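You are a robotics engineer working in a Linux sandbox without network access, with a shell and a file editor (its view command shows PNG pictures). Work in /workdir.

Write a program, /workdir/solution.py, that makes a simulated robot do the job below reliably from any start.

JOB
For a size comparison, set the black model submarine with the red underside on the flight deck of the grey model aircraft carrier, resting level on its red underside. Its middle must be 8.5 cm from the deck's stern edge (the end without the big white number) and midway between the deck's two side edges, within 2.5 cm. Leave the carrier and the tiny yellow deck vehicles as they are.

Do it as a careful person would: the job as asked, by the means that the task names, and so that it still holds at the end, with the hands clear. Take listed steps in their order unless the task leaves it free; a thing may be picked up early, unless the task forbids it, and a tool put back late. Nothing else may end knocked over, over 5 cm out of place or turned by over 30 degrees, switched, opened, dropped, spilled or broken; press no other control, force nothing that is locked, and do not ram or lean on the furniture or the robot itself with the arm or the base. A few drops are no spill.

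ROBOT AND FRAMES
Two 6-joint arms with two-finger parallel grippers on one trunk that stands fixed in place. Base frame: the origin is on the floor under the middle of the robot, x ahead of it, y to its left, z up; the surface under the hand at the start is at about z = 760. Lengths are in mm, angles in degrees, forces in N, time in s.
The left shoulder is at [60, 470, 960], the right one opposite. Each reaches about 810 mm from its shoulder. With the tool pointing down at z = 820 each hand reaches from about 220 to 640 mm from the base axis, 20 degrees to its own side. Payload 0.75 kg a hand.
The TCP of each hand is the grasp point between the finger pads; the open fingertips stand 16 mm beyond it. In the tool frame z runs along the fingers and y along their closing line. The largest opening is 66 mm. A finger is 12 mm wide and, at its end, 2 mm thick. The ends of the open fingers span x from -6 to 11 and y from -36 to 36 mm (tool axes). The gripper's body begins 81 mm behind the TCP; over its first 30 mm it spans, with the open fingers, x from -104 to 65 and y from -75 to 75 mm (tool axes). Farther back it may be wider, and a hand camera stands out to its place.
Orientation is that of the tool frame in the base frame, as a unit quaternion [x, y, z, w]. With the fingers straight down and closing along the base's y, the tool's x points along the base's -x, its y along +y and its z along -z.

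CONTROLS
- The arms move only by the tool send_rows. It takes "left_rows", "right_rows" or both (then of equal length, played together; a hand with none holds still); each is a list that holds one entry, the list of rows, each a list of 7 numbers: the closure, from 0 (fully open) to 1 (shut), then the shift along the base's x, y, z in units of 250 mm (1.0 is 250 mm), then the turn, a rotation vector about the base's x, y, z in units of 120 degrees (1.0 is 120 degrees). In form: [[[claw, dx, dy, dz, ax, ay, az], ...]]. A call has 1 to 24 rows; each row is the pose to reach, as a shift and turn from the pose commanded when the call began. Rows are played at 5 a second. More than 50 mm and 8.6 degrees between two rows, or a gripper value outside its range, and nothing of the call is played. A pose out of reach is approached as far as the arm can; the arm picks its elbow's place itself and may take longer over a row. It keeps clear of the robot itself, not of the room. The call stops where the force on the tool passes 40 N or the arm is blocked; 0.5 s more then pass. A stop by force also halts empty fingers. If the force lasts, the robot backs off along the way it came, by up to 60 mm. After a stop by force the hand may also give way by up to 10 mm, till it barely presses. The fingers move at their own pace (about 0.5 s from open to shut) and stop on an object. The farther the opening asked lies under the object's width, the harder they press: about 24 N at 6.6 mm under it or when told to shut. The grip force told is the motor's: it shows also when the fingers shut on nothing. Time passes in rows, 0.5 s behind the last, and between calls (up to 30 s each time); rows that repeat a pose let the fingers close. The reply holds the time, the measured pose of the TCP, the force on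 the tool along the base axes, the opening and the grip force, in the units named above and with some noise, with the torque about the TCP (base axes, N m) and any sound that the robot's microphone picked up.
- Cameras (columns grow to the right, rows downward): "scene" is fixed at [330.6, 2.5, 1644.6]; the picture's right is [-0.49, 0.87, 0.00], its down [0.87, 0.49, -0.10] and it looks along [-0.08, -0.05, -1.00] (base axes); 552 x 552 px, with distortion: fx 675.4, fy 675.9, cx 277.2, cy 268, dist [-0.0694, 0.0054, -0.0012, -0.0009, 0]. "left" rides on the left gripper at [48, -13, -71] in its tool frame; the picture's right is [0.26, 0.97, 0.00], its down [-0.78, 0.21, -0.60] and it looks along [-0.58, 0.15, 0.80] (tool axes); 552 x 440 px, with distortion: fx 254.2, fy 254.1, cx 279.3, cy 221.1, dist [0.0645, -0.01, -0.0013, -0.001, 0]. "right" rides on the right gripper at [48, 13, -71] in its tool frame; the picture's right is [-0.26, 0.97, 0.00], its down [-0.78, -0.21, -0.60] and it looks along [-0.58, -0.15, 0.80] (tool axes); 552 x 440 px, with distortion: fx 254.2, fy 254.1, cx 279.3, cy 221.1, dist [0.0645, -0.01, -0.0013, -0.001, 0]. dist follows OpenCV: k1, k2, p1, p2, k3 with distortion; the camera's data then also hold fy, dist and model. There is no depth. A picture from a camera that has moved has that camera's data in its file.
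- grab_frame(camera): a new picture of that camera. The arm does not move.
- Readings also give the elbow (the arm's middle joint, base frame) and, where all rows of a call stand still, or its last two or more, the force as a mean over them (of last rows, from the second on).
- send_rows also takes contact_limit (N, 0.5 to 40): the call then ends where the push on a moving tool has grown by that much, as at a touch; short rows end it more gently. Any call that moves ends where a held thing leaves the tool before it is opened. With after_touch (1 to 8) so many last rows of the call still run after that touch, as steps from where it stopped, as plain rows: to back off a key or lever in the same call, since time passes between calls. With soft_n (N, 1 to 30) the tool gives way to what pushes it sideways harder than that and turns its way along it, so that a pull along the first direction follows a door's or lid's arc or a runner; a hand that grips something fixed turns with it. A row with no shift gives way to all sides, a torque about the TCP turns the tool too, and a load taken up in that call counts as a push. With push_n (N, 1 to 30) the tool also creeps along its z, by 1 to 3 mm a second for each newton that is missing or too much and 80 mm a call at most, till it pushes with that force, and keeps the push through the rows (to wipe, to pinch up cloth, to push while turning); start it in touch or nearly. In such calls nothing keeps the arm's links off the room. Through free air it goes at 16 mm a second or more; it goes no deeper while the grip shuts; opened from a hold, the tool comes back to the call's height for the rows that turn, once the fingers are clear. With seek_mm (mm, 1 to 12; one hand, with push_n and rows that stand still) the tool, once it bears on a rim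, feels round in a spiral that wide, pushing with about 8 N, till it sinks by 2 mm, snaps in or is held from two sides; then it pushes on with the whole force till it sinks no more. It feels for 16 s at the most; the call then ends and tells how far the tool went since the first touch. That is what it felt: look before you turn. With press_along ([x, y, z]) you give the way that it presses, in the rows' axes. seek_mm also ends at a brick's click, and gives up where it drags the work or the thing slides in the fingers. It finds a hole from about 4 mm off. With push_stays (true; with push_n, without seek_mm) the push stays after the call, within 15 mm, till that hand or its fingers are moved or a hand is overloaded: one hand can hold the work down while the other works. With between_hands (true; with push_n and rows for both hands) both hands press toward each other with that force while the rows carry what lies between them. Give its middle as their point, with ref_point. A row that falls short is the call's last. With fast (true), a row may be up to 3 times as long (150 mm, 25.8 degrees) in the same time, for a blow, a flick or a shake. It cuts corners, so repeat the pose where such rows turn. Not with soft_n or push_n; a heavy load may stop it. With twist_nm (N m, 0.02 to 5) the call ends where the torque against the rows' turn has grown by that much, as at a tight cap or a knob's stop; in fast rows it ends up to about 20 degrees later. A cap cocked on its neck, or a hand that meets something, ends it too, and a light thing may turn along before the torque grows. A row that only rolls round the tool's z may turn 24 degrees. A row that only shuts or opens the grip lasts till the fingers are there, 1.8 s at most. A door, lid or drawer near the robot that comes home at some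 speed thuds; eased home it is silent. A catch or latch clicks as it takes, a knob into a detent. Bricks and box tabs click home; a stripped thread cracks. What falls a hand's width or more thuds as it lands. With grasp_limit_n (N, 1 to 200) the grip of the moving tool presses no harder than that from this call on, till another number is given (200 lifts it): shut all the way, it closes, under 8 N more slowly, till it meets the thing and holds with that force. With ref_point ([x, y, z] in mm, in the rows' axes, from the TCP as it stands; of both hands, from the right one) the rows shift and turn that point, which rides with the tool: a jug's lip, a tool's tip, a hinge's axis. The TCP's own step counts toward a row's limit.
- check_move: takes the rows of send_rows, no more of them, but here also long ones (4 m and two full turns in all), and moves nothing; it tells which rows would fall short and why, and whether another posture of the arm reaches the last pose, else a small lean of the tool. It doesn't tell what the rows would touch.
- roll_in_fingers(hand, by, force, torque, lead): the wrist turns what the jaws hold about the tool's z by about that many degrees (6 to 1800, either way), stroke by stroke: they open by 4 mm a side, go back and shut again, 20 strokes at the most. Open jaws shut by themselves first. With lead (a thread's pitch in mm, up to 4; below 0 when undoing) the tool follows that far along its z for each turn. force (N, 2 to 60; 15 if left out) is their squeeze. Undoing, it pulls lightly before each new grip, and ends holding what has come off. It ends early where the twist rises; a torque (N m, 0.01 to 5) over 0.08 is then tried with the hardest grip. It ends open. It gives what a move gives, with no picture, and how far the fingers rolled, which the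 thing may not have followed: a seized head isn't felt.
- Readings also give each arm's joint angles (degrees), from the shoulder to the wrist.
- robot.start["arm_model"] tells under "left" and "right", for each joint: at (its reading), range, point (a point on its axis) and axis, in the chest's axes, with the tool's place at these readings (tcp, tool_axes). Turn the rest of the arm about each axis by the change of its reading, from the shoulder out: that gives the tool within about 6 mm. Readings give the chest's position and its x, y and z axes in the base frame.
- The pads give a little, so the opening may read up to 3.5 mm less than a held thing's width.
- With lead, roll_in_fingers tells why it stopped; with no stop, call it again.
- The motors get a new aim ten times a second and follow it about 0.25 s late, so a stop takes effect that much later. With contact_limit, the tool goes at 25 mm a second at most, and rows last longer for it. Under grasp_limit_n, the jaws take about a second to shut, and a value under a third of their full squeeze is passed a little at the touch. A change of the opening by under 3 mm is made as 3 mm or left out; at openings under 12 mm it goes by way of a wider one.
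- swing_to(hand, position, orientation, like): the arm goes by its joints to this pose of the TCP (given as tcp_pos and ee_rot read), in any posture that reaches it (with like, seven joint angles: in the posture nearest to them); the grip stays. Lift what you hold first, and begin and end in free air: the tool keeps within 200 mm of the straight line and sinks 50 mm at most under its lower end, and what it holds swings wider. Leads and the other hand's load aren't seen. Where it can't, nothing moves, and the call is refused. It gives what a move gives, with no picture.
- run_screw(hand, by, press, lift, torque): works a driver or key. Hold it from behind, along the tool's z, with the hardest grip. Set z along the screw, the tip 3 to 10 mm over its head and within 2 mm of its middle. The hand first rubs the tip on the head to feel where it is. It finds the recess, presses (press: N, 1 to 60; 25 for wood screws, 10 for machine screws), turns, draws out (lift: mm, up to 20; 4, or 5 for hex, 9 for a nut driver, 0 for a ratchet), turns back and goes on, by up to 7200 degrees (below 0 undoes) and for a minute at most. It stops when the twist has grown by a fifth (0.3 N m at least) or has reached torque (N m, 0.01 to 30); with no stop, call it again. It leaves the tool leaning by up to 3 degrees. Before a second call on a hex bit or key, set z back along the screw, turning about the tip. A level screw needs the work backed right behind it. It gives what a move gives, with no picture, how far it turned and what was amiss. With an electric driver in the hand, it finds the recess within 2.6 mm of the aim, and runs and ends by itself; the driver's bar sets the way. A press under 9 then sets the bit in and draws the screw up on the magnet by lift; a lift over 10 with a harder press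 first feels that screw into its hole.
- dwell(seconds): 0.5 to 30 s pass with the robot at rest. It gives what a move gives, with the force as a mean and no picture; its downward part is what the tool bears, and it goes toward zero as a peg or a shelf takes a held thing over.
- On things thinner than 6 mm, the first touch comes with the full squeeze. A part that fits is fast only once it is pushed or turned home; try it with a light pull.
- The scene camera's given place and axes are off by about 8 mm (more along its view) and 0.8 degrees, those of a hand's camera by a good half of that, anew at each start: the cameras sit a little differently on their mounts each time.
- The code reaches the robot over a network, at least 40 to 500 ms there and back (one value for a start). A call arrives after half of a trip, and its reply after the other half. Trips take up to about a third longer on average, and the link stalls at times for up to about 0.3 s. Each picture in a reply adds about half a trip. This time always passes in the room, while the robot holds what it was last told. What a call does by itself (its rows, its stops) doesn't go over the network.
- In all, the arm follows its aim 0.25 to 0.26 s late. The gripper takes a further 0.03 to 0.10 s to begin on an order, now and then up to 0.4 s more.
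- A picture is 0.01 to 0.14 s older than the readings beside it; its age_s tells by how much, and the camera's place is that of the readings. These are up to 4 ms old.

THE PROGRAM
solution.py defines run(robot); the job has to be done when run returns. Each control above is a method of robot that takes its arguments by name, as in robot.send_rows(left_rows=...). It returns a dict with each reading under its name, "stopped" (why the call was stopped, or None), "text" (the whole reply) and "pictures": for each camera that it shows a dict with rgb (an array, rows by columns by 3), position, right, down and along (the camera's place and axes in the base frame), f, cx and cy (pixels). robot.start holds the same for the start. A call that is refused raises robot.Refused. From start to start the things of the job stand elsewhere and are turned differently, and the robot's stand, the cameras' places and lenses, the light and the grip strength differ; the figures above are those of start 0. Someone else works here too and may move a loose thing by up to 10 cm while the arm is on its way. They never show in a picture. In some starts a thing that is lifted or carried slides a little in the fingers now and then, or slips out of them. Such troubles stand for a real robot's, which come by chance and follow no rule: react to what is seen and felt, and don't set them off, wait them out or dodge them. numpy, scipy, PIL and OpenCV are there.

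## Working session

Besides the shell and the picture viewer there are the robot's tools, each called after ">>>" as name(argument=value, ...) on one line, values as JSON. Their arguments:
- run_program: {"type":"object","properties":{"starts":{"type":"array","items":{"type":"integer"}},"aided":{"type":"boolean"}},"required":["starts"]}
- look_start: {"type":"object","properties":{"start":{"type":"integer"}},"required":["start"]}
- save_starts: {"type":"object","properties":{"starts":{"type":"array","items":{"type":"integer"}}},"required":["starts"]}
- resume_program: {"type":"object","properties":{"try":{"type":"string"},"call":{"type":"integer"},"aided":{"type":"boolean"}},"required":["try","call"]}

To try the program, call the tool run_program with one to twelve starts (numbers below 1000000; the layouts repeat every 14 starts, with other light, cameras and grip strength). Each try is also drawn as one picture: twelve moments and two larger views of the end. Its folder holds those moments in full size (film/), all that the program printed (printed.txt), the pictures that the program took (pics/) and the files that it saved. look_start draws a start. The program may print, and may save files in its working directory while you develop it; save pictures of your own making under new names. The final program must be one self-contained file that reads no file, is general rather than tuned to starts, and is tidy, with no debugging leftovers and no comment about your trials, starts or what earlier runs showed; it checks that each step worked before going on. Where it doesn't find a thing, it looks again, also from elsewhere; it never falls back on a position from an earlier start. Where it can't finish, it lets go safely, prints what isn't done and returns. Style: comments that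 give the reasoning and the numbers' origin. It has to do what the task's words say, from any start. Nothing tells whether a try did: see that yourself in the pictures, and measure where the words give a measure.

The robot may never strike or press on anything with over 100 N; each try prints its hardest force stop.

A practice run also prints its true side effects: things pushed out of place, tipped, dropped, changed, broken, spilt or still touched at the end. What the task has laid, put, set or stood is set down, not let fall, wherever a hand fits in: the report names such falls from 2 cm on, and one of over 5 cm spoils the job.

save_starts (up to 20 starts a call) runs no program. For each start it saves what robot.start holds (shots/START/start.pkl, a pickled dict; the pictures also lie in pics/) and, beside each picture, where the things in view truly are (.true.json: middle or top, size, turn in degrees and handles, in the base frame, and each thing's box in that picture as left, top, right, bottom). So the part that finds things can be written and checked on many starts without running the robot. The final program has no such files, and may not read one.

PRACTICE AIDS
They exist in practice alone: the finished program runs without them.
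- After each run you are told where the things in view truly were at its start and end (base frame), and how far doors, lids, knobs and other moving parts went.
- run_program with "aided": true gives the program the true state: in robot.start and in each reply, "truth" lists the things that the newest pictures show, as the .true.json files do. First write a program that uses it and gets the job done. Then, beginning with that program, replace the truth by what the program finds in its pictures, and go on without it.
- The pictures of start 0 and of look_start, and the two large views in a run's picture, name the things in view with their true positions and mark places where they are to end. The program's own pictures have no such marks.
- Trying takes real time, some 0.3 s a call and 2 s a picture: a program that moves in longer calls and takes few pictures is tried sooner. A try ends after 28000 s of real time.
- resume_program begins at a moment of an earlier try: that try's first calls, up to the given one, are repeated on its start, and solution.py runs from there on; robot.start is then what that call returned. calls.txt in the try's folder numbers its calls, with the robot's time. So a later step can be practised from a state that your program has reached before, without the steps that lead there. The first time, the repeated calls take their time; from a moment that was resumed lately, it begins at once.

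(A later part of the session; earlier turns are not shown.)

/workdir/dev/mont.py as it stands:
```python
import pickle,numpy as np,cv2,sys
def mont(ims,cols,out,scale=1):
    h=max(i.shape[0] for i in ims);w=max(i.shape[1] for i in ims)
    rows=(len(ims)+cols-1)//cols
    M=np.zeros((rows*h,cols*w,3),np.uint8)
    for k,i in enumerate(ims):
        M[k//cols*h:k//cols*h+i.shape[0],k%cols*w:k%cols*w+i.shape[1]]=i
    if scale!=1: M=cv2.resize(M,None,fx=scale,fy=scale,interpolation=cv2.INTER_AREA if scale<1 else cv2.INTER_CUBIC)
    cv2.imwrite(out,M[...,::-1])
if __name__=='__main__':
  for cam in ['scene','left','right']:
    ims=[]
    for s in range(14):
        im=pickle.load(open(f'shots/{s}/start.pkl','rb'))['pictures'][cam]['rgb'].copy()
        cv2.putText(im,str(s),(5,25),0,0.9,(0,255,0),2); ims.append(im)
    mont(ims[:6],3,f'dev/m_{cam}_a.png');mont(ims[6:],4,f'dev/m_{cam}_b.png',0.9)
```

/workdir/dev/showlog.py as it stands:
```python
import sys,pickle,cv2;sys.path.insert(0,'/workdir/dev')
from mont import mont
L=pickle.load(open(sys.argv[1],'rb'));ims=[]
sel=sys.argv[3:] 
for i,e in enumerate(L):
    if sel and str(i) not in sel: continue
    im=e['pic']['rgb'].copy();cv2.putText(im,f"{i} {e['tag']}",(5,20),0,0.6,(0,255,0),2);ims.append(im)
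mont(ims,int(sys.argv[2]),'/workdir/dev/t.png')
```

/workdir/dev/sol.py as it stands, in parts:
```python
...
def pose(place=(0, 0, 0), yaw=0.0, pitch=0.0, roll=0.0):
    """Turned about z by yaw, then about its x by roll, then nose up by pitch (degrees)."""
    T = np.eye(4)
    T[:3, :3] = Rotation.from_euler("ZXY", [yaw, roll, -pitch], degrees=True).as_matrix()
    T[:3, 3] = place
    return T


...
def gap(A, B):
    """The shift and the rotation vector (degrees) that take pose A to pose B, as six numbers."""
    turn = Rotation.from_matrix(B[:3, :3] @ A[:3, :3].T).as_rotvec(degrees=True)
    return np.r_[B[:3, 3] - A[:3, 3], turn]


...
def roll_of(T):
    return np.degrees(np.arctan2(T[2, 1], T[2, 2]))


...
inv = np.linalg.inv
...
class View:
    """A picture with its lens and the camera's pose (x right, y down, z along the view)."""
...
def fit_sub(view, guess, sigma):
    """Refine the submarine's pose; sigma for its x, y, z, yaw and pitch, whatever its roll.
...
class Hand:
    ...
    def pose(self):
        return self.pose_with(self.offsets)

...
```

```bash
cd /workdir; f(){ cut -c1-200 | sed 's/  */ /g; s/\[ /[/g; s/\.0\b//g'; }; grep -v "miss [-0-9]" runs/015_start30/notes.txt | sed -n '6,14p;30,52p' | f; echo; grep -v "PIC\|scene deck" runs/015_start33/notes.txt | head -32 | f
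```

```text
 11.2 PLAN left turn 0 pitch 40 along -20 lean 10 open 40 depth 3.8 -> 10 [148 -175 -73] 0
 40.6 opening 40 40 0.2 None
 52.1 go left [522 20 978] miss [-0.2 -2.1 15.6 -2.1 -1.7 0.2] None [-21.4 15.7 -3.1] [36.7 42.5 51.7 29 58.5 115.5] 40
 53.5 go left [522 20 978] miss [-0.1 0.4 3.3 -0.2 -0.6 0] None [24.5 -17.9 2.2] [36.7 41.1 52.9 30.4 56.9 114.6] 40
 53.5 PIC 1 left [([391, -162, 777], 90, 0), ([562, -15, 842], 90, None)]
 53.5 camera shift [1.3 -2.6 -2.2]
 53.5 survey (0.88, 21182)
 53.5 offsets [0.6 0.2 0.2 -2 -2.9 -0.5] deck before [1.7 1 0.3 -0.5 3.4 -0.5] after [15.4 -0.9 0.2 0 0.1 -0.3]
 53.5 PLAN left turn 0 pitch 40 along -20 lean 15 open 34 depth 3.5 -> 15 [148 -175 -73] -0
 77.6 opening 34 34.1 0 None
 79 go left [340 -146 978] miss [-1.2 0.5 2.3 -0.2 0.1 0.1] None [13.4 -27.3 0.5] [63.2 41.9 51.3 10.3 47.7 145.4] 34.1
 79 PIC 6 left [([391, -162, 777], 90, 0), ([562, -15, 842], 90, None)]
 79 spot 1 3 [402.9 -170 772.4] [-89.2 1.5 5] moved [7.4 -4.4 2.6]
 82.3 go left [370 -150 893] miss [0.6 -7.3 -0.6 0 -0.1 0.1] None [-0.3 -0.3 5.8] [60.4 48.1 55.6 15.4 37.6 138.6] 34.1
 83.7 go left [370 -150 893] miss [2.1 3.6 -1.6 0.5 0.3 -0.1] None [-13.6 25 -1.5] [61.2 50.1 51.9 13.8 38.6 140.5] 34.1
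 83.7 PIC 7 left [([391, -162, 777], 90, 0), ([562, -15, 842], 90, None)]
 83.7 spot 1 3 [399.2 -168.1 770.6] [-89.5 1.2 4.3] moved [-3.7 1.8 -1.8]
 87.2 go left [381 -148 837] miss [3.7 -1.5 -0.4 -0.2 -0.1 0.1] None [3.4 -7 5] [59.8 54.5 54.4 18.3 33.1 134.7] 34.1
 87.2 PIC 8 left [([391, -162, 777], 90, 0), ([562, -15, 842], 90, None)]
 87.2 spot 0.99 3 [396.8 -166.7 770] [-89.6 1.2 4.4] moved [-2.4 1.5 -0.6]
 90.2 go left [387 -147 806] miss [-1.2 0.9 1 0.1 -0 0.3] None [-12.9 20.3 4.8] [58.9 59.2 51.7 21 31.3 131.2] 34.1
 90.2 PIC 9 left [([391, -162, 777], 90, 0), ([562, -15, 842], 90, None)]
 90.2 spot 0.99 3 [395.7 -165.5 769.5] [-89.6 1.2 3.9] moved [-1.2 1.1 -0.6]
 94 PIC 10 left [([391, -162, 777], 90, 0), ([562, -15, 842], 90, None)]
 94 spot 0.99 3 [394.5 -165.3 769.6] [-89.7 1.2 3.6] moved [-1.1 0.2 0.1]
 96.5 lower 12.18 left -0.94 sent 7.91 lead [-0.2 1.1 -0.5 -0.1 -0 0.2]
 97.6 relaxed 2.15
 97.6 PIC 11 left [([391, -162, 777], 90, 0), ([562, -15, 842], 90, None)]
 97.6 spot 0.97 3 [394.2 -165.3 769.6] [-89.6 1.2 3] moved [-0.3 0.1 -0]
104.5 lower 2.17 left -0.27 sent 7.52 lead [-0.2 0.7 -0.1 0.6 -0.1 -0.4]
105.7 relaxed -0.6
105.7 PIC 12 left [([391, -162, 777], 90, 0), ([562, -15, 842], 90, None)]

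 6.7 go left [300 560 1080] miss [2.6 -1.1 -3.5 1.1 -0 -0] None [12 3.6 4.7] [-21.8 -19.4 105.5 1 94.3 -21.7] 66
 14.1 go right [300 -560 1080] miss [2.9 1.2 -6.5 -1.1 -0.3 0.3] None [12 -3 8.2] [-21.8 -19.2 104.8 0.9 95.2 -21.4] 66
 14.1 PLAN left turn 0 pitch 40 along -20 lean 0 open 40 depth 3.5 -> 15 [0.4 -177 -73] -0
 41.9 opening 40 39.6 0 None
 53.7 go left [512 48 978] miss [0.1 0.6 12.9 -1.4 -1.2 0.4] None [-15.9 10.6 -1.3] [33.2 41.9 52.3 35.2 67.4 114.8] 39.6
 55.2 go left [512 48 978] miss [2.6 -1.4 7.5 -0.5 -0.8 -0.2] None [24.6 -15.6 0.6] [33.1 40.1 55 36.1 66 114.1] 39.6
 55.2 camera shift [-4.4 -2 2.4]
 55.2 survey (0.79, 15054)
 55.2 offsets [0.7 1.4 0.6 0.2 -8.4 -6.3] deck before [-17.9 13.6 -0.6 2.3 8.5 0.4] after [19.1 -5 0.7 0.2 0.2 -0.2]
 55.2 PLAN left turn 0 pitch 35 along 4 lean 0 open 40 depth 6.5 -> 0 [0.4 -177 -73] -0
 59.9 opening 40 39.6 0.1 None
 62.8 go left [423 -26 976] miss [-3 1.8 -4.9 -0 0.8 0.2] None [18.2 -19.3 0.4] [46 35.3 56.6 25.1 69 136.9] 39.6
 62.8 spot 1 3 [435.8 -49.3 754.2] [-92 2 11.9] moved [12.8 -27 -15.5]
 62.8 TROUBLE no hand can take the submarine where it lies
106.2 go left [300 560 1080] miss [-0 1.6 -15.5 1.4 -2.4 0.2] None [11.5 2.6 3.4] [-21.3 -18.8 100.9 0.2 107.1 -14.4] 39.6
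106.2 PLAN left turn 0 pitch 40 along -20 lean 0 open 40 depth 3.5 -> 15 [0.3 -177 -73] -0
132.6 opening 40 39.6 0.1 None
144.2 go left [512 48 978] miss [1 1.5 14.2 -1.9 -1 1] None [-19.5 13.1 -1.9] [32.7 41 51 34.4 76.4 121.2] 39.6
145.7 go left [512 48 978] miss [0.6 -2.1 6.6 -0.1 -0.9 -0.6] None [25.2 -15.4 1.7] [32.1 38.8 54.2 36.1 74.3 120.6] 39.6
145.7 camera shift None
147.5 go left [500 32 978] miss [-3.1 0.6 -10.6 0.6 0.9 0.2] None [-2 2.4 -7.2] [34.3 38.7 51.3 35 74.2 122.7] 39.6
147.5 camera shift None
149.9 go left [471 -7 978] miss [4.2 -3.3 10.6 -0.7 -0.7 0.5] None [22.1 -17.3 1.4] [39.6 38.5 55.3 33.7 70 126.1] 39.6
149.9 camera shift None
152.2 go left [431 -49 978] miss [-0.1 2.5 -8.9 0.2 0.7 -0.1] None [-14.1 15.9 -5] [46 38.6 51.8 30 67.7 134] 39.6
152.2 camera shift None
152.2 TROUBLE the left camera does not see both deck and fingertips
165.2 go left [300 560 1080] miss [0.2 -2.1 -14.3 1.3 -2.5 0.4] None [11.5 3.5 4.4] [-21.9 -18.6 101 0.1 106.9 -15.3] 39.6
165.2 PLAN left turn 0 pitch 40 along -20 lean 0 open 40 depth 3.5 -> 15 [0.5 -177 -73] 0
188.2 opening 40 39.6 0.1 None
200 go left [512 48 978] miss [-3.7 2.2 11.4 -1.6 -1.2 0.7] None [4.8 -2.2 4] [32.4 41.9 48.8 34.5 77.4 121.9] 39.6
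201.7 go left [512 48 978] miss [1.4 -2.6 8.3 -0.8 -1.1 -0.1] None [25.5 -15.1 2.1] [32.2 39.1 53.8 35.7 74.9 120.7] 39.6
```

```bash
cd /workdir; python3 dev/showlog.py runs/015_start33/log.pkl 3 1 2 5 6 7 8; grep -n "camera shift\|survey\|offsets\|PIC" runs/015_start30/notes.txt | sed -n 20,62p | cut -c1-150 | sed 's/  */ /g; s/\[(.*//' | tr '\n' ';'
```

```text
76:129.3 PIC 16 left ;80:146.9 PIC 17 scene ;87:185.9 PIC 18 left ;88:185.9 camera shift [ 1.1 -2.5 -1.9];89:185.9 survey (0.85, 15610);90:185.9 offsets [ 1.2 0.6 0.6 -2.8 -6.4 -3.0] deck before [15.7 4.9 0.6 0.4 4.1 -0.0] after [30.7 -2.7 0.5 0.1 0.2 -0.5];94:192.9 PIC 19 left ;99:199.2 PIC 20 left ;102:202.4 PIC 21 left ;108:209.6 PIC 22 left ;113:216.1 PIC 23 left ;116:219.4 PIC 24 left ;122:227.1 PIC 25 left ;127:233.4 PIC 26 left ;130:237.2 PIC 27 left ;136:245.0 PIC 28 left ;139:245.0 PIC 29 left ;141:259.6 PIC 30 scene ;148:302.4 PIC 31 left ;149:302.4 camera shift [ 1.4 -2.5 -2.0];150:302.4 survey (0.82, 14794);151:302.4 offsets [ 2.5 2.0 1.4 -5.9 -14.0 -7.0] deck before [29.2 3.7 7.3 -0.6 8.4 -0.6] after [60.9 -5.8 1.2 0.2 0.5 -1.0];156:330.3 PIC 32 right ;157:330.3 camera shift [ 0.2 -0.5 -3.2];158:330.3 survey (0.84, 27322);159:330.3 offsets [-0.5 0.4 -0.9 -0.2 1.8 -6.2] deck before [-32.4 5.0 2.9 0.9 0.5 -7.7] after [-56.3 -2.9 -0.4 0.1 -0.3 -1.8];165:359.8 PIC 33 left ;166:359.8 camera shift None;168:361.5 PIC 34 left ;169:361.5 camera shift None;171:363.4 PIC 35 left ;172:363.4 camera shift None;174:365.5 PIC 36 left ;175:365.5 camera shift None;177:365.5 PIC 37 right ;179:378.4 PIC 38 scene ;186:421.1 PIC 39 left ;187:421.1 camera shift None;189:422.7 PIC 40 left ;190:422.7 camera shift None;192:424.6 PIC 41 left ;193:424.6 camera shift None;195:426.7 PIC 42 left ;
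```

View /workdir/dev/t.png

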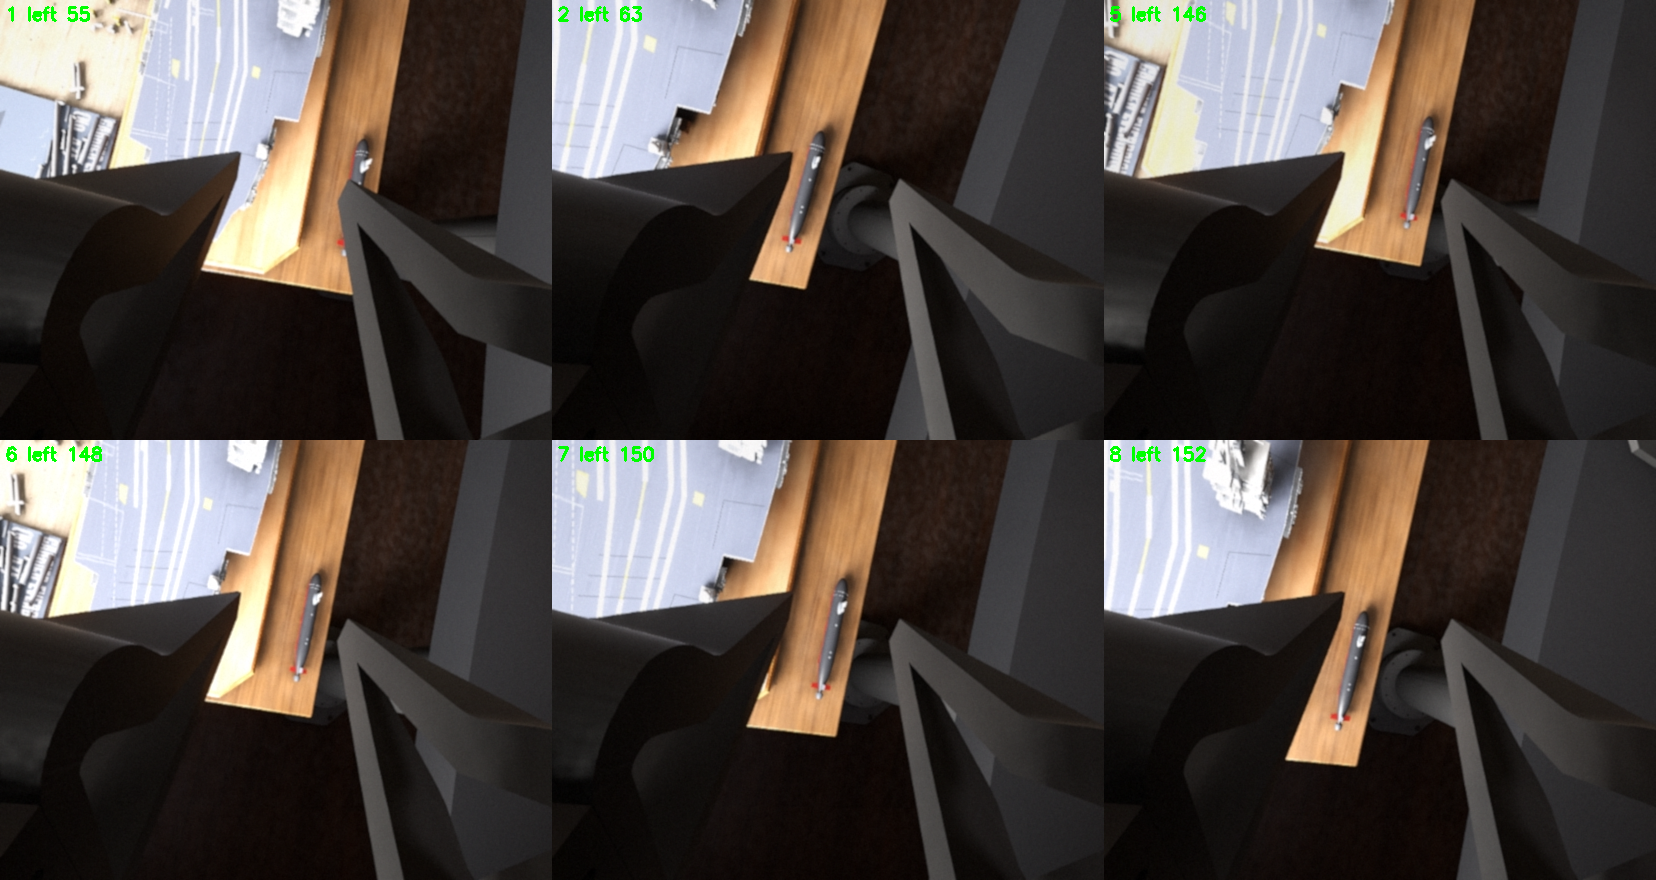

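```bash
cd /workdir; python3 dev/brief.py runs/015_start25 runs/015_start35 runs/015_start36 runs/015_start32 | cut -c1-190; for r in runs/015_*; do echo -n "${r#runs/015_} "; grep -m1 offsets $r/notes.txt | sed 's/  */ /g; s/deck before.*//' | tr '\n' ' '; grep spot $r/notes.txt | head -4 | sed 's/  */ /g; s/\[ /[/g' | awk '{printf "%s %s %s r%s | ",$5,$6,$7,$10}'; echo; done
```

```text
== runs/015_start25 Done: the submarine rests on the aft flight deck.
  13.8 PLAN left turn 0 pitch 30 along 4 lean 0 open 40 depth 6.5 -> 0 [68.9 -176.0 -73.0] -0.0   P0 336 -32 777 y90 t0 | 512 35 842 y90
  54.9 PLAN left turn 0 pitch 30 along 4 lean 0 open 40 depth 6.5 -> 0 [68.9 -176.0 -73.0] 0.0 
  89.7 push -0.17 height 0.07 misses 2.55 2.77 1.58 0.61 0.63 0.27
  93.5 GRIP wanted 0 got -11.06 in tool [-3.2 0.1 9.2] jump [-0.5 -0.4 -0.2]   P8 339 -32 778 y89 t11 | 512 35 842 y90
  101.6 push -1.85 height 0.49 misses 0.95 1.55 -0.04
  106.2 GRIP wanted 0 got -13.59 in tool [-3.8 0.0 10.2] jump [0.9 -1.5 -0.3]   P10 340 -32 777 y89 t14 | 512 35 842 y90
  121.2 push -2.25 height 1.11 misses 0.53 0.78 1.04 0.58 0.8 0.5 -0.29
  125.8 GRIP wanted 0 got -15.28 in tool [-2.5 0.1 11.5] jump [-0.3 -0.6 -0.5]   P12 339 -32 777 y88 t16 | 512 35 842 y90
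  136.3 push -2.59 height 1.05 misses 1.92 0.57 0.94 0.13
  140.5 GRIP wanted 0 got -10.69 in tool [-1.4 0.0 12.3] jump [0.5 -0.2 -0.2]   P14 338 -32 777 y88 t10 | 512 35 842 y90
  148.8 push -1.76 height 1.64 misses 1.03 1.14 -0.31
  153.6 GRIP wanted 0 got -12.56 in tool [-0.6 -0.0 13.0] jump [0.1 -0.8 -0.4]   P16 338 -33 778 y87 t13 | 512 35 842 y90
  191.4 released, tips 2.95   P24 513 37 870 y88 t1 | 512 35 842 y90
  198.3 result [-0.1 -3.3 -1.0] -1.13   P26 511 36 859 y88 t1 | 512 35 842 y90
== runs/015_start35 Trouble: the submarine lies 4 mm off, rolled by 10 degrees.
Done: the submarine rests on the aft flight deck.
  13.5 PLAN left turn 0 pitch 35 along 4 lean 0 open 40 depth 6.5 -> 0 [125.1 -175.7 -73.0] -0.0   P0 338 -88 777 y90 t0 | 512 35 842 y90
  52.4 PLAN left turn 0 pitch 35 along 4 lean 0 open 40 depth 6.5 -> 0 [125.1 -175.7 -73.0] -0.0 
  87.2 push -0.05 height -1.19 misses 3.47 1.08 0.23
  91.3 GRIP wanted 0 got -0.64 in tool [-10.3 0.1 3.1] jump [1.1 -0.1 0.1]   P8 337 -88 777 y90 t0 | 512 35 842 y90
  138.4 released, tips 2.67   P16 514 36 867 y90 t1 | 512 35 842 y90
  144.6 result [2.7 2.4 0.1] 9.92   P18 516 34 859 y90 t9 | 513 35 842 y90
  144.6 PLAN left turn 0 pitch 35 along 4 lean 0 open 40 depth 6.0 -> 0 [2.7 2.4 9.1] -0.0 
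  171.7 push 1.67 height -1.2 misses 0.09 0.62 0.18
  175.5 GRIP wanted 0 got 5.04 in tool [-11.3 0.1 4.7] jump [2.4 -1.0 -1.1]   P24 518 34 859 y90 t5 | 513 35 842 y90
  208.0 released, tips 3.83   P30 512 38 864 y89 t0 | 513 35 842 y90
  214.0 result [1.3 -1.2 -0.1] 0.42   P32 514 35 859 y90 t0 | 513 35 842 y89
== runs/015_start36 Done: the submarine rests on the aft flight deck.
  10.3 PLAN left turn 180 pitch 10 along 4 lean 0 open 40 depth 6.5 -> 0 [123.7 -174.5 -73.0] -0.0   P0 304 178 777 y135 t0 | 337 387 842 y135
  43.7 PLAN left turn 180 pitch 10 along 4 lean 0 open 40 depth 6.5 -> 0 [123.7 -174.5 -73.0] -0.0 
  76.8 push 0.6 height 2.7 misses 0.91 0.7 0.27
  80.6 GRIP wanted 0 got 12.25 in tool [5.1 0.4 15.3] jump [-0.3 -0.5 -0.6]   P8 303 177 777 y135 t9 | 337 387 842 y135
  95.9 push 2.11 height 0.37 misses 1.29 0.88 -0.09
  99.5 GRIP wanted 0 got 8.28 in tool [11.8 0.2 14.5] jump [-0.9 -0.3 -0.7]   P11 306 177 777 y134 t5 | 337 387 842 y135
  107.0 push 1.47 height 2.5 misses 0.42 -0.35 -0.2
  111.0 GRIP wanted 0 got 4.23 in tool [16.5 0.2 16.9] jump [-1.3 -0.8 -1.1]   P13 307 177 777 y134 t1 | 337 387 842 y135
  111.0 carrier (0.8, 38471) [-4.3 3.0 0.0 0.0 0.0 -0.2]   P14 307 177 778 y134 t1
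    122.6 held 0.68 3 17.8 [217.3 296.5 781.0] [-50.5 -1.1 0.1] moved [1.3 0.2 -2.6 -2.2 2.2 -4.1] P16 222 297 790 y130 t3
    127.0 held 0.75 3 17.5 [214.0 298.4 867.0] [-51.2 28.0 17.4] moved [2.4 -1.7 -8.0 -12.4 -32.9 2.3] P17 214 300 874 y129 t31 | 337 387 842 y135
    132.8 held 0.94 3 17.2 [323.2 402.5 866.1] [-48.2 22.1 14.4] moved [-1.3 0.2 1.6 3.8 6.1 1.6] P18 326 400 873 y132 t24
  132.8 carrier (0.79, 41354) [29.3 23.8 0.0 0.0 0.0 -9.5]   P19 327 400 873 y132 t24
  172.3 released, tips 5.32   P21 371 415 869 y126 t5 | 368 410 842 y126
  178.5 result [2.0 4.6 -0.6] -1.01   P23 374 414 859 y126 t4 | 368 410 842 y126
== runs/015_start32 Done: the submarine rests on the aft flight deck.
  10.2 PLAN left turn 180 pitch 10 along 4 lean 0 open 40 depth 6.5 -> 0 [87.9 -194.4 -73.0] 0.0   P0 300 157 777 y135 t0 | 373 351 842 y135
  44.4 PLAN left turn 180 pitch 10 along 4 lean 0 open 40 depth 6.5 -> 0 [87.9 -194.4 -73.0] 0.0 
  84.6 push 0.53 height 1.06 misses 0.92 1.07 0.62 0.69 -0.19
  89.5 GRIP wanted 0 got 3.08 in tool [6.4 0.2 13.5] jump [-0.3 -0.9 -0.3] 
  130.8 released, tips 4.73   P16 373 360 869 y135 t4 | 373 351 842 y135
  137.5 result [-4.1 3.0 -0.1] -0.13   P18 372 360 859 y135 t4 | 373 351 842 y135
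start25  54.9 offsets [ 1.2 0.1 0.1 -6.3 0.6 -0.7]  [337.4 -20.9 771.4] r-0.2] | [339.4 -21.9 771.0] r-0.1] | [340.7 -22.2 770.9] r-0.3] | [341.1 -22.4 771.0] r-0.1] | 
start27  58.6 offsets [ 0.0 0.4 0.1 0.4 -0.8 -3.0]  [371.5 4.8 767.7] r0.8] | [373.6 8.8 766.4] r2.4] | [374.1 10.6 766.4] r2.6] | [374.3 12.1 766.0] r2.2] | 
start28  56.4 offsets [ 0.4 -0.0 -0.2 -0.9 -0.5 1.0]  [299.5 -12.3 770.4] r0.3] | [300.0 -13.6 770.3] r0.1] | [300.4 -14.2 770.5] r-0.2] | [300.5 -14.7 770.5] r0.2] | 
start29  39.1 offsets [-1.6 0.1 0.1 3.4 1.3 -1.2]  [335.7 158.1 767.0] r0.5] | [337.4 159.7 767.3] r0.9] | [338.5 160.8 767.6] r1.0] | [339.1 161.2 767.7] r1.4] | 
start30  53.5 offsets [ 0.6 0.2 0.2 -2.0 -2.9 -0.5]  [403.4 -170.9 771.2] r3.1] | [399.1 -167.8 770.4] r4.0] | [397.0 -166.5 770.1] r4.0] | [395.5 -165.5 769.8] r3.8] | 
start31  55.8 offsets [-0.2 -0.2 -0.1 -0.8 1.2 0.0]  [345.3 57.0 769.4] r0.7] | [346.1 55.1 770.2] r0.9] | [324.2 -25.5 770.8] r-12.7] | [325.4 -22.3 770.0] r-11.5] | 
start32  44.4 offsets [ 0.3 0.2 -0.4 -3.1 0.3 4.9]  [308.6 162.5 769.8] r0.3] | [306.3 160.1 769.1] r1.4] | [305.1 158.4 768.6] r1.8] | [304.5 157.6 768.2] r2.2] | 
start33  55.2 offsets [ 0.7 1.4 0.6 0.2 -8.4 -6.3]  [435.8 -49.3 754.2] r11.9] | 
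start34  53.9 offsets [-0.4 -0.2 0.2 -0.7 1.1 1.3]  [373.6 -98.1 768.8] r0.0] | [373.3 -100.2 769.2] r-0.7] | [373.4 -101.2 769.0] r-0.5] | [373.4 -101.4 769.0] r-0.4] | 
start35  52.4 offsets [-0.3 -0.2 -0.1 -0.2 -0.4 2.9]  [344.7 -83.4 770.2] r0.9] | [344.1 -84.5 770.8] r0.4] | [344.1 -85.0 770.6] r0.7] | [343.9 -85.5 770.7] r0.3] | 
start36  43.7 offsets [-1.0 0.1 -0.4 -0.2 3.4 2.8]  [306.3 182.1 767.7] r2.1] | [304.0 181.2 768.0] r2.7] | [302.7 180.5 767.8] r3.0] | [302.2 180.0 767.6] r3.3] | 
start37  54.9 offsets [-0.6 -0.1 -0.4 -0.3 2.4 0.1]  [301.2 -19.0 769.8] r1.5] | [301.0 -20.0 769.0] r2.2] | [301.0 -19.9 769.0] r2.3] | [300.9 -20.2 769.3] r2.0] | 
```

```bash
cd /workdir; f(){ cut -c1-200 | sed 's/  */ /g; s/\[ /[/g; s/\.0\b//g'; }; grep -v " go \|opening\|relaxed\|lower" runs/015_start25/notes.txt | sed -n '15,75p' | grep -v " miss " | sed 's/, (\[512.*//; s/moved.*//' | f; python3 - <<'EOF'
import pickle,numpy as np
np.set_printoptions(suppress=True,precision=1,linewidth=200)
L=pickle.load(open('runs/015_start25/log.pkl','rb'))
for i in range(5,17): print(i,np.array(L[i]['read']['left_joint angles']),np.array(L[i]['read']['left_tcp_pos']))
EOF
```

```text
 68.9 spot 1 3 [340.7 -22.2 770.9] [-89 -0.2 -0.3] 
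 72.3 PIC 5 left [([336, -32, 777], 90, 0)
 72.3 spot 1 3 [341.1 -22.4 771] [-89 0.1 -0.1] 
 76.7 PIC 6 left [([336, -32, 777], 90, 0)
 76.7 spot 0.99 3 [341.6 -22.6 771.3] [-89 0 -0.8] 
 81.3 PIC 7 left [([336, -32, 777], 90, 0)
 81.3 spot 0.98 3 [341.7 -22.8 771.2] [-89 -0 -1] 
 89.7 push -0.17 height 0.07
 93.5 PIC 8 left [([339, -32, 778], 89, 11)
 93.5 held 0.9 3 16.9 [343.2 -22.9 772] [-89.7 0.2 -11] 
 93.5 GRIP wanted 0 got -11.06 in tool [-3.2 0.1 9.2] jump [-0.5 -0.4 -0.2]
 97.2 PIC 9 left [([339, -32, 777], 89, 11)
 97.2 spot 0.94 3 [343.3 -23.1 771] [-89.7 0.2 -11.1] 
101.6 push -1.85 height 0.49
106.2 PIC 10 left [([340, -32, 777], 89, 14)
106.2 held 0.89 3 16.9 [344 -23.1 771.8] [-90 0.1 -13.5] 
106.2 GRIP wanted 0 got -13.59 in tool [-3.8 0 10.2] jump [0.9 -1.5 -0.3]
110.9 PIC 11 left [([340, -32, 777], 89, 14)
110.9 spot 0.92 3 [343.8 -23 770.9] [-90.1 0.1 -13.5] 
121.2 push -2.25 height 1.11
125.8 PIC 12 left [([339, -32, 777], 88, 16)
125.8 held 0.89 3 17.1 [342.9 -23 771.4] [-90.6 0.1 -15.2] 
125.8 GRIP wanted 0 got -15.28 in tool [-2.5 0.1 11.5] jump [-0.3 -0.6 -0.5]
130.5 PIC 13 left [([340, -32, 777], 88, 16)
130.5 spot 0.89 3 [343.3 -23 771.4] [-90.8 0 -15.5] 
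136.3 push -2.59 height 1.05
140.5 PIC 14 left [([338, -32, 777], 88, 10)
140.5 held 0.95 3 17.2 [342.3 -23.1 771.9] [-91.4 -0.1 -10.6] 
140.5 GRIP wanted 0 got -10.69 in tool [-1.4 0 12.3] jump [0.5 -0.2 -0.2]
144.4 PIC 15 left [([338, -32, 777], 87, 10)
144.4 spot 0.98 3 [342.3 -23.1 771.5] [-91.5 0.1 -10.5] 
148.8 push -1.76 height 1.64
153.6 PIC 16 left [([338, -33, 778], 87, 13)
153.6 held 0.89 3 17.2 [342.4 -23.6 772] [-91.9 0.1 -12.4] 
153.6 GRIP wanted 0 got -12.56 in tool [-0.6 -0 13] jump [0.1 -0.8 -0.4]
153.6 PIC 17 scene [([338, -33, 778], 87, 13)
153.6 carrier (0.91, 49751) [0 -0 0 0 0 -0]
153.6 route [[74, -176, -40], [4, -155, -40], [4, -155, 49], [3, -1, 49], [3, -1, 49]]
5 [ 53.6  39.9   0.   85.   37.4  32.7 123.5] [347.6 -30.2 814.3]
6 [ 53.4  42.3   0.   84.8  39.6  30.8 120.9] [350.6 -30.1 794.2]
7 [ 53.1  43.    0.   84.5  39.2  30.9 120.8] [352.5 -27.7 789.1]
8 [ 52.9  42.9   0.   84.4  39.3  32.2 119.6] [350.4 -25.9 788.8]
9 [ 52.9  42.9   0.   84.4  39.4  32.2 119.8] [350.7 -26.2 789.1]
10 [ 52.9  42.9   0.   84.3  39.   32.4 119.3] [351.2 -25.9 789.7]
11 [ 52.9  42.9   0.   84.2  38.9  32.7 119.7] [350.2 -25.4 789.7]
12 [ 52.7  42.9   0.   84.1  38.6  33.4 118. ] [350.  -24.2 790. ]
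13 [ 52.7  42.9   0.   84.   38.3  33.3 118.4] [350.6 -24.3 789.9]
14 [ 52.6  42.9   0.   83.8  38.5  34.5 117.1] [349.1 -23.4 790.6]
15 [ 52.6  42.9   0.   83.8  38.5  34.4 117.2] [349.6 -23.6 791. ]
16 [ 52.5  42.8   0.   83.7  38.3  34.8 116.7] [349.  -22.8 791.4]
```

```bash
cd /workdir; python3 - <<'EOF'
import pickle,numpy as np,sys
sys.path.insert(0,'dev')
from sol import *
np.set_printoptions(suppress=True,precision=2,linewidth=200)
L=pickle.load(open('runs/015_start25/log.pkl','rb'))
for i in range(6,17):
    e=L[i];v=View(e['pic']);v.pose=e['pose'];j=e['job'];s,q,m=fit_sub(v,j['sub'],(4,3,3,2,2))
    r=inv(e['tool'])@s
    print(i,e['tool'][:3,3],'sub',s[:3,3],round(roll_of(s),1),'in tool',r[:3,3],'axis',r[:3,0],'mount',(inv(e['tool'])@e['pose'])[:3,3],e['read']['left_grip_width'], e['pic'].get('age_s'))
EOF
grep -A14 "81.3 PIC" runs/015_start25/notes.txt | cut -c1-100
```

```text
6 [343.55 -25.94 787.33] sub [341.6  -22.59 771.28] -0.9 in tool [-11.01   1.87  12.17] axis [0.86 0.   0.5 ] mount [ 51.12 -16.26 -72.55] 40.0 0.049
7 [345.41 -23.92 781.95] sub [341.72 -22.81 771.21] -1.0 in tool [-6.33  3.65  8.76] axis [ 0.87 -0.    0.49] mount [ 51.12 -16.26 -72.55] 40.0 0.033
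8 [343.41 -21.25 781.62] sub [343.19 -22.91 771.94] -11.1 in tool [-3.27  0.13  9.26] axis [ 0.88 -0.01  0.48] mount [ 51.12 -16.26 -72.55] 16.9 0.037
9 [343.61 -21.77 781.93] sub [343.32 -23.13 770.99] -11.1 in tool [-4.16  0.17 10.21] axis [ 0.87 -0.01  0.49] mount [ 51.12 -16.34 -72.55] 39.8 0.039
10 [344.12 -21.47 782.53] sub [344.02 -23.12 771.75] -13.5 in tool [-3.8   0.04 10.22] axis [ 0.87 -0.02  0.48] mount [ 51.12 -16.34 -72.55] 16.9 0.051
11 [343.34 -20.95 782.22] sub [343.83 -22.97 770.91] -13.6 in tool [-3.71 -0.62 10.87] axis [ 0.88 -0.01  0.48] mount [ 51.12 -16.37 -72.55] 40.0 0.05
12 [343.12 -19.68 782.69] sub [342.92 -22.98 771.32] -15.1 in tool [-2.53  0.07 11.56] axis [ 0.88 -0.03  0.48] mount [ 51.12 -16.37 -72.55] 17.1 0.04
13 [344.14 -19.56 782.92] sub [343.34 -22.96 771.4 ] -15.5 in tool [-2.48  0.7  11.75] axis [ 0.88 -0.03  0.48] mount [ 51.12 -16.42 -72.55] 40.5 0.044
14 [342.66 -18.52 783.38] sub [342.34 -23.1  771.87] -10.6 in tool [-1.42 -0.   12.31] axis [ 0.88 -0.04  0.48] mount [ 51.12 -16.42 -72.55] 17.2 0.042
15 [343.09 -18.54 783.78] sub [342.33 -23.12 771.47] -10.5 in tool [-1.77  0.46 13.03] axis [ 0.88 -0.04  0.47] mount [ 51.12 -16.42 -72.55] 39.9 0.042
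16 [342.75 -18.08 783.74] sub [342.38 -23.62 772.03] -12.3 in tool [-0.62 -0.03 12.94] axis [ 0.88 -0.04  0.47] mount [ 51.12 -16.42 -72.55] 17.2 0.021
 81.3 PIC 7 left [([336.0, -32.0, 777.0], 90.0, 0), ([512.0, 35.0, 842.0], 90.0, None)]
 81.3 spot 0.98 3 [341.7 -22.8 771.2] [-89.0  -0.0  -1.0] moved [ 0.1 -0.2 -0.1]
 81.3    miss 2.55
 84.2    miss 2.77
 85.6    miss 1.58
 86.9    miss 0.61
 88.3    miss 0.63
 89.7    miss 0.27
 89.7 push -0.17 height 0.07
 92.0    opening 0 18.1 3.3 None
 93.5    opening 0 16.9 30.3 None
 93.5 PIC 8 left [([339.0, -32.0, 778.0], 89.0, 11), ([512.0, 35.0, 842.0], 90.0, None)]
 93.5 held 0.9 3 16.9 [343.2 -22.9 772.0] [-89.7   0.2 -11.0] moved [-0.1 -0.2  0.3 -0.3 10.1 -0.7]
 93.5 GRIP wanted 0 got -11.06 in tool [-3.2  0.1  9.2] jump [-0.5 -0.4 -0.2]
 97.2    opening 40 39.8 0.0 None
```

```bash
cd /workdir; python3 - <<'EOF'
import pickle,numpy as np,sys,glob
sys.path.insert(0,'dev')
from sol import *
np.set_printoptions(suppress=True,precision=2,linewidth=200)
for r in sorted(glob.glob('runs/015_*'))+['runs/013_start3','runs/013_start7']:
  L=pickle.load(open(r+'/log.pkl','rb'));M=[]
  for e in L:
    if e['cam']!='left': continue
    T=pose(e['read']['left_tcp_pos']);T[:3,:3]=Rotation.from_quat(e['read']['left_ee_rot']).as_matrix()
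    M.append(inv(T)@View(e['pic']).pose)
    st=inv(View(e['pic']).pose)
  P=np.array([m[:3,3] for m in M]);print(r[5:],np.median(P,0),P.std(0),np.percentile(abs(P-np.median(P,0)),90,0))
  if r.endswith('25'): print(P[5:16].T)
for k in (0,3,7,11):
    s=pickle.load(open(f'shots/{k}/start.pkl','rb'));T=pose(s['left_tcp_pos']);T[:3,:3]=Rotation.from_quat(s['left_ee_rot']).as_matrix();print(k,(inv(T)@View(s['pictures']['left']).pose)[:3,3],s['left_ee_rot'],s['pictures']['left']['right'])
EOF
```

```text
015_start25 [ 47.66 -13.18 -70.82] [0.13 0.14 0.19] [0.2  0.16 0.3 ]
[[ 47.63  47.87  47.51  47.75  47.66  47.61  47.77  47.71  47.79  47.52  47.81]
 [-13.35 -13.33 -13.19 -13.21 -13.04 -13.08 -13.04 -13.25 -13.18 -13.22 -13.23]
 [-71.13 -70.6  -70.98 -70.84 -70.86 -70.58 -70.79 -71.2  -70.99 -71.11 -70.57]]
015_start27 [ 48.08 -12.14 -70.38] [0.21 0.24 0.17] [0.37 0.41 0.23]
015_start28 [ 48.38 -12.56 -70.09] [0.18 0.2  0.14] [0.32 0.29 0.26]
015_start29 [ 48.1  -11.94 -70.31] [0.18 0.12 0.19] [0.31 0.16 0.29]
015_start30 [ 47.25 -12.76 -71.09] [0.34 0.32 1.18] [0.32 0.26 0.28]
015_start31 [ 47.05 -12.19 -70.91] [0.17 0.12 0.22] [0.21 0.2  0.31]
015_start32 [ 48.36 -11.93 -70.42] [0.15 0.16 0.19] [0.23 0.28 0.31]
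015_start33 [ 48.41 -12.76 -69.97] [0.38 0.6  1.16] [0.38 0.38 0.53]
015_start34 [ 47.82 -11.88 -70.6 ] [0.17 0.16 0.2 ] [0.27 0.27 0.37]
015_start35 [ 48.55 -12.64 -70.03] [0.2  0.19 0.14] [0.35 0.33 0.23]
015_start36 [ 48.65 -12.88 -70.5 ] [0.22 0.18 0.13] [0.31 0.31 0.21]
015_start37 [ 48.06 -13.34 -70.38] [0.16 0.11 0.2 ] [0.25 0.17 0.37]
013_start3 [ 46.95 -12.43 -71.04] [0.2  0.16 0.17] [0.36 0.27 0.25]
013_start7 [ 48.25 -13.37 -70.35] [0.13 0.13 0.12] [0.17 0.23 0.2 ]
0 [ 47.3  -12.39 -70.54] [0.001, 1.0, 0.005, -0.003] [-0.26  0.97  0.01]
3 [ 48.26 -12.09 -70.44] [0.0, 1.0, 0.005, -0.004] [-0.26  0.97  0.01]
7 [ 47.3  -13.19 -70.55] [0.001, 1.0, 0.005, -0.003] [-0.26  0.97  0.01]
11 [ 48.84 -12.89 -70.54] [0.001, 1.0, 0.005, -0.004] [-0.25  0.97  0.01]
```

```bash
cd /workdir; python3 - <<'EOF'
import pickle,numpy as np,sys,glob
sys.path.insert(0,'dev')
from sol import *
np.set_printoptions(suppress=True,precision=4,linewidth=200)
L=pickle.load(open('runs/015_start25/log.pkl','rb'))
e=L[7];print({k:v for k,v in e['pic'].items() if k!='rgb'})
np.set_printoptions(suppress=True,precision=2,linewidth=200)
for r in ('runs/015_start25','runs/015_start35'):
  L=pickle.load(open(r+'/log.pkl','rb'));M=[]
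  for e in L:
    if e['cam']!='left': continue
    T=pose(e['read']['left_tcp_pos']);T[:3,:3]=Rotation.from_quat(e['read']['left_ee_rot']).as_matrix()
    M.append(inv(T)@View(e['pic']).pose)
  G=np.array([gap(M[0],m) for m in M]);print(G.std(0));print(G[3:15,3:].T)
EOF
```

```text
{'position': array([372. , -27.4, 873.2]), 'right': array([-0.9224, -0.3258,  0.2071]), 'down': array([-0.3124,  0.9451,  0.0957]), 'along': array([-0.227 ,  0.0235, -0.9737]), 'f': 254.2, 'cx': 279.3, 'cy': 221.1, 'fy': 254.1, 'dist': array([ 0.0645, -0.01  , -0.0013, -0.001 ,  0.    ]), 'model': 'radial', 'age_s': 0.033}
[0.13 0.14 0.19 0.04 0.04 0.04]
[[-0.05 -0.02 -0.02 -0.04 -0.06 -0.09 -0.   -0.03 -0.01  0.03  0.   -0.05]
 [ 0.01 -0.05  0.05  0.02  0.05 -0.02  0.01  0.04  0.06  0.09  0.02  0.05]
 [-0.07 -0.01 -0.03 -0.05 -0.04 -0.08 -0.07  0.01 -0.06  0.03 -0.01 -0.03]]
[0.2  0.19 0.14 0.04 0.05 0.04]
[[ 0.04  0.07 -0.04 -0.    0.02 -0.03  0.05 -0.   -0.06  0.03 -0.02 -0.04]
 [-0.02  0.05 -0.03 -0.   -0.06 -0.08 -0.1  -0.08 -0.08  0.   -0.05 -0.01]
 [-0.04 -0.13 -0.08 -0.07 -0.08 -0.04 -0.11 -0.15 -0.08 -0.11 -0.05 -0.03]]
```

```bash
cd /workdir; python3 - <<'EOF'
import pickle,numpy as np,sys,glob,re
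sys.path.insert(0,'dev')
from sol import *
np.set_printoptions(suppress=True,precision=2,linewidth=200)
for r in sorted(glob.glob('runs/015_*'))+sorted(glob.glob('runs/014_*')):
  L=pickle.load(open(r+'/log.pkl','rb'));M=[]
  for e in L[:8]:
    if e['cam']!='left': continue
    T=pose(e['read']['left_tcp_pos']);T[:3,:3]=Rotation.from_quat(e['read']['left_ee_rot']).as_matrix()
    M.append(inv(T)@View(e['pic']).pose)
  stated=inv(L[1]['tool'])@L[1]['pose']
  print(r[5:],np.mean([gap(stated,m) for m in M],0))
EOF
```

```text
015_start25 [ 0.21 -1.09 -0.3   0.05  0.01  0.06]
015_start27 [-0.49  0.71  0.14  0.07 -0.05  0.02]
015_start28 [-0.34  0.66  0.57  0.    0.02 -0.05]
015_start29 [ 0.57  0.18 -0.    0.    0.09  0.03]
015_start30 [-0.73 -0.7  -0.64 -0.11 -0.08 -0.01]
015_start31 [-1.8  -0.21 -0.41  0.05  0.21  0.01]
015_start32 [ 0.39 -0.13 -0.16  0.02  0.1   0.03]
015_start33 [ 0.62  1.01 -0.54 -0.07  0.02 -0.06]
015_start34 [-0.97  0.94 -0.17  0.08 -0.04  0.06]
015_start35 [0.2  1.32 0.2  0.09 0.09 0.04]
015_start36 [-0.04 -0.61 -0.1  -0.06 -0.01 -0.05]
015_start37 [ 0.76 -0.28 -0.08  0.01 -0.04  0.04]
014_start20 [-1.37 -0.49 -0.76  0.09 -0.01 -0.03]
014_start21 [-1.33  0.57 -0.43 -0.04 -0.05 -0.08]
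014_start22 [-0.3   0.59  0.08  0.05 -0.08 -0.04]
014_start23 [-1.56  0.27 -0.61 -0.08 -0.14 -0.06]
014_start24 [-1.01  0.57 -0.4  -0.01  0.03 -0.02]
014_start25 [ 0.05 -1.08 -0.39  0.09  0.03  0.04]
014_start26 [ 1.05 -0.5   0.36  0.06 -0.11 -0.03]
014_start27 [-0.52  0.74  0.21  0.07 -0.08  0.07]
```

```bash
cd /workdir; python3 - <<'EOF'
import glob,re
for r in sorted(glob.glob('runs/01[345]_*')):
    L=[re.sub(' +',' ',l.strip()) for l in open(r+'/notes.txt')]
    def tr(l):
        t=re.findall(r'\(\[(.*?)\], (\S+), (\S+)\)',l);return ' | '.join(a.replace('.0','').replace(',','')+' y'+b.replace('.0','')+(' t'+c if c!='None' else '') for a,b,c in t)
    for i,l in enumerate(L):
        if ' keel ' in l:
            w=l.split();k,t=float(w[2]),float(w[4]);pre=[x for x in L[:i] if 'PIC' in x][-1];post=[x for x in L[i:] if 'PIC' in x][:2];rel=[x for x in L[i:] if 'released' in x][0].split()[-1]
            print(r[5:],'keel %.1f tips %s'%(k-t+float(rel),rel),tr(pre).split('|')[0],'->',tr(post[0]),'->',tr(post[1]).split('|')[0])
EOF
```

```text
013_start0 keel 4.3 tips 9.94 463 -15 869 y90 t1  -> 464 -17 859 y90 t0 | 462 -15 842 y90 -> 464 -17 859 y90 t0 
013_start2 keel 1.7 tips 2.09 563 -13 868 y90 t0  -> 562 -13 859 y89 t0 | 562 -15 842 y90 -> 562 -13 859 y89 t0 
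013_start3 keel 2.1 tips 4.39 513 40 870 y90 t1  -> 513 41 859 y89 t1 | 512 35 842 y90 -> 513 41 859 y89 t1 
013_start7 keel 3.8 tips 2.75 515 35 870 y90 t1  -> 517 35 859 y90 t0 | 512 35 842 y90 -> 517 35 859 y90 t0 
014_start20 keel 2.0 tips 3.47 514 -13 870 y90 t1  -> 516 -14 859 y90 t1 | 512 -15 842 y90 -> 516 -14 859 y90 t1 
014_start21 keel 3.7 tips 3.17 511 40 866 y90 t1  -> 511 40 859 y90 t0 | 512 35 842 y90 -> 511 40 859 y90 t0 
014_start22 keel 3.0 tips 5.87 336 391 866 y135 t2  -> 335 391 859 y136 t2 | 337 387 842 y135 -> 335 391 859 y136 t2 
014_start23 keel 6.7 tips 7.64 463 -13 869 y90 t0  -> 465 -15 859 y90 t0 | 462 -15 842 y90 -> 465 -15 859 y90 t0 
014_start24 keel 2.5 tips 3.43 464 89 867 y90 t0  -> 467 87 859 y90 t0 | 462 85 842 y90 -> 467 87 859 y90 t0 
014_start25 keel 3.4 tips 3.19 512 37 870 y89 t2  -> 511 36 859 y89 t2 | 512 35 842 y90 -> 511 36 859 y89 t2 
014_start26 keel 2.6 tips 0.98 514 38 866 y90 t2  -> 514 40 859 y91 t1 | 512 35 842 y90 -> 514 40 859 y91 t1 
014_start27 keel -2.9 tips -1.73 515 -18 872 y90 t2  -> 516 -18 859 y90 t2 | 512 -15 842 y90 -> 516 -18 859 y90 t2 
014_start27 keel 1.5 tips 3.52 515 -13 867 y90 t1  -> 517 -14 859 y90 t2 | 512 -15 842 y90 -> 517 -14 859 y90 t2 
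015_start25 keel 2.5 tips 2.95 513 37 870 y88 t1  -> 511 36 859 y88 t1 | 512 35 842 y90 -> 511 36 859 y88 t1 
015_start27 keel 3.0 tips 7.47 513 -14 869 y89 t1  -> 513 -14 859 y89 t0 | 512 -15 842 y90 -> 513 -14 859 y89 t0 
015_start28 keel 1.1 tips 2.92 461 -12 867 y90 t1  -> 462 -12 859 y90 t1 | 462 -15 842 y90 -> 462 -12 859 y90 t1 
015_start29 keel 1.5 tips 3.21 369 352 870 y135 t1  -> 370 353 859 y135 t0 | 373 351 842 y135 -> 370 353 859 y135 t0 
015_start31 keel 1.9 tips 4.32 514 37 868 y90 t1  -> 517 35 859 y90 t2 | 512 35 842 y90 -> 517 35 859 y90 t2 
015_start32 keel 2.1 tips 4.73 373 360 869 y135 t4  -> 372 360 859 y135 t4 | 373 351 842 y135 -> 372 360 859 y135 t4 
015_start35 keel 0.7 tips 2.67 514 36 867 y90 t1  -> 516 34 859 y90 t9 | 513 35 842 y90 -> 516 34 859 y90 t9 
015_start35 keel 1.2 tips 3.83 512 38 864 y89 t0  -> 514 35 859 y90 t0 | 513 35 842 y89 -> 514 35 859 y90 t0 
015_start36 keel 1.6 tips 5.32 371 415 869 y126 t5  -> 374 414 859 y126 t4 | 368 410 842 y126 -> 374 414 859 y126 t4 
015_start37 keel 6.0 tips 5.4 464 -12 865 y90 t2  -> 462 -13 859 y90 t1 | 462 -15 842 y90 -> 462 -13 859 y90 t1 
```

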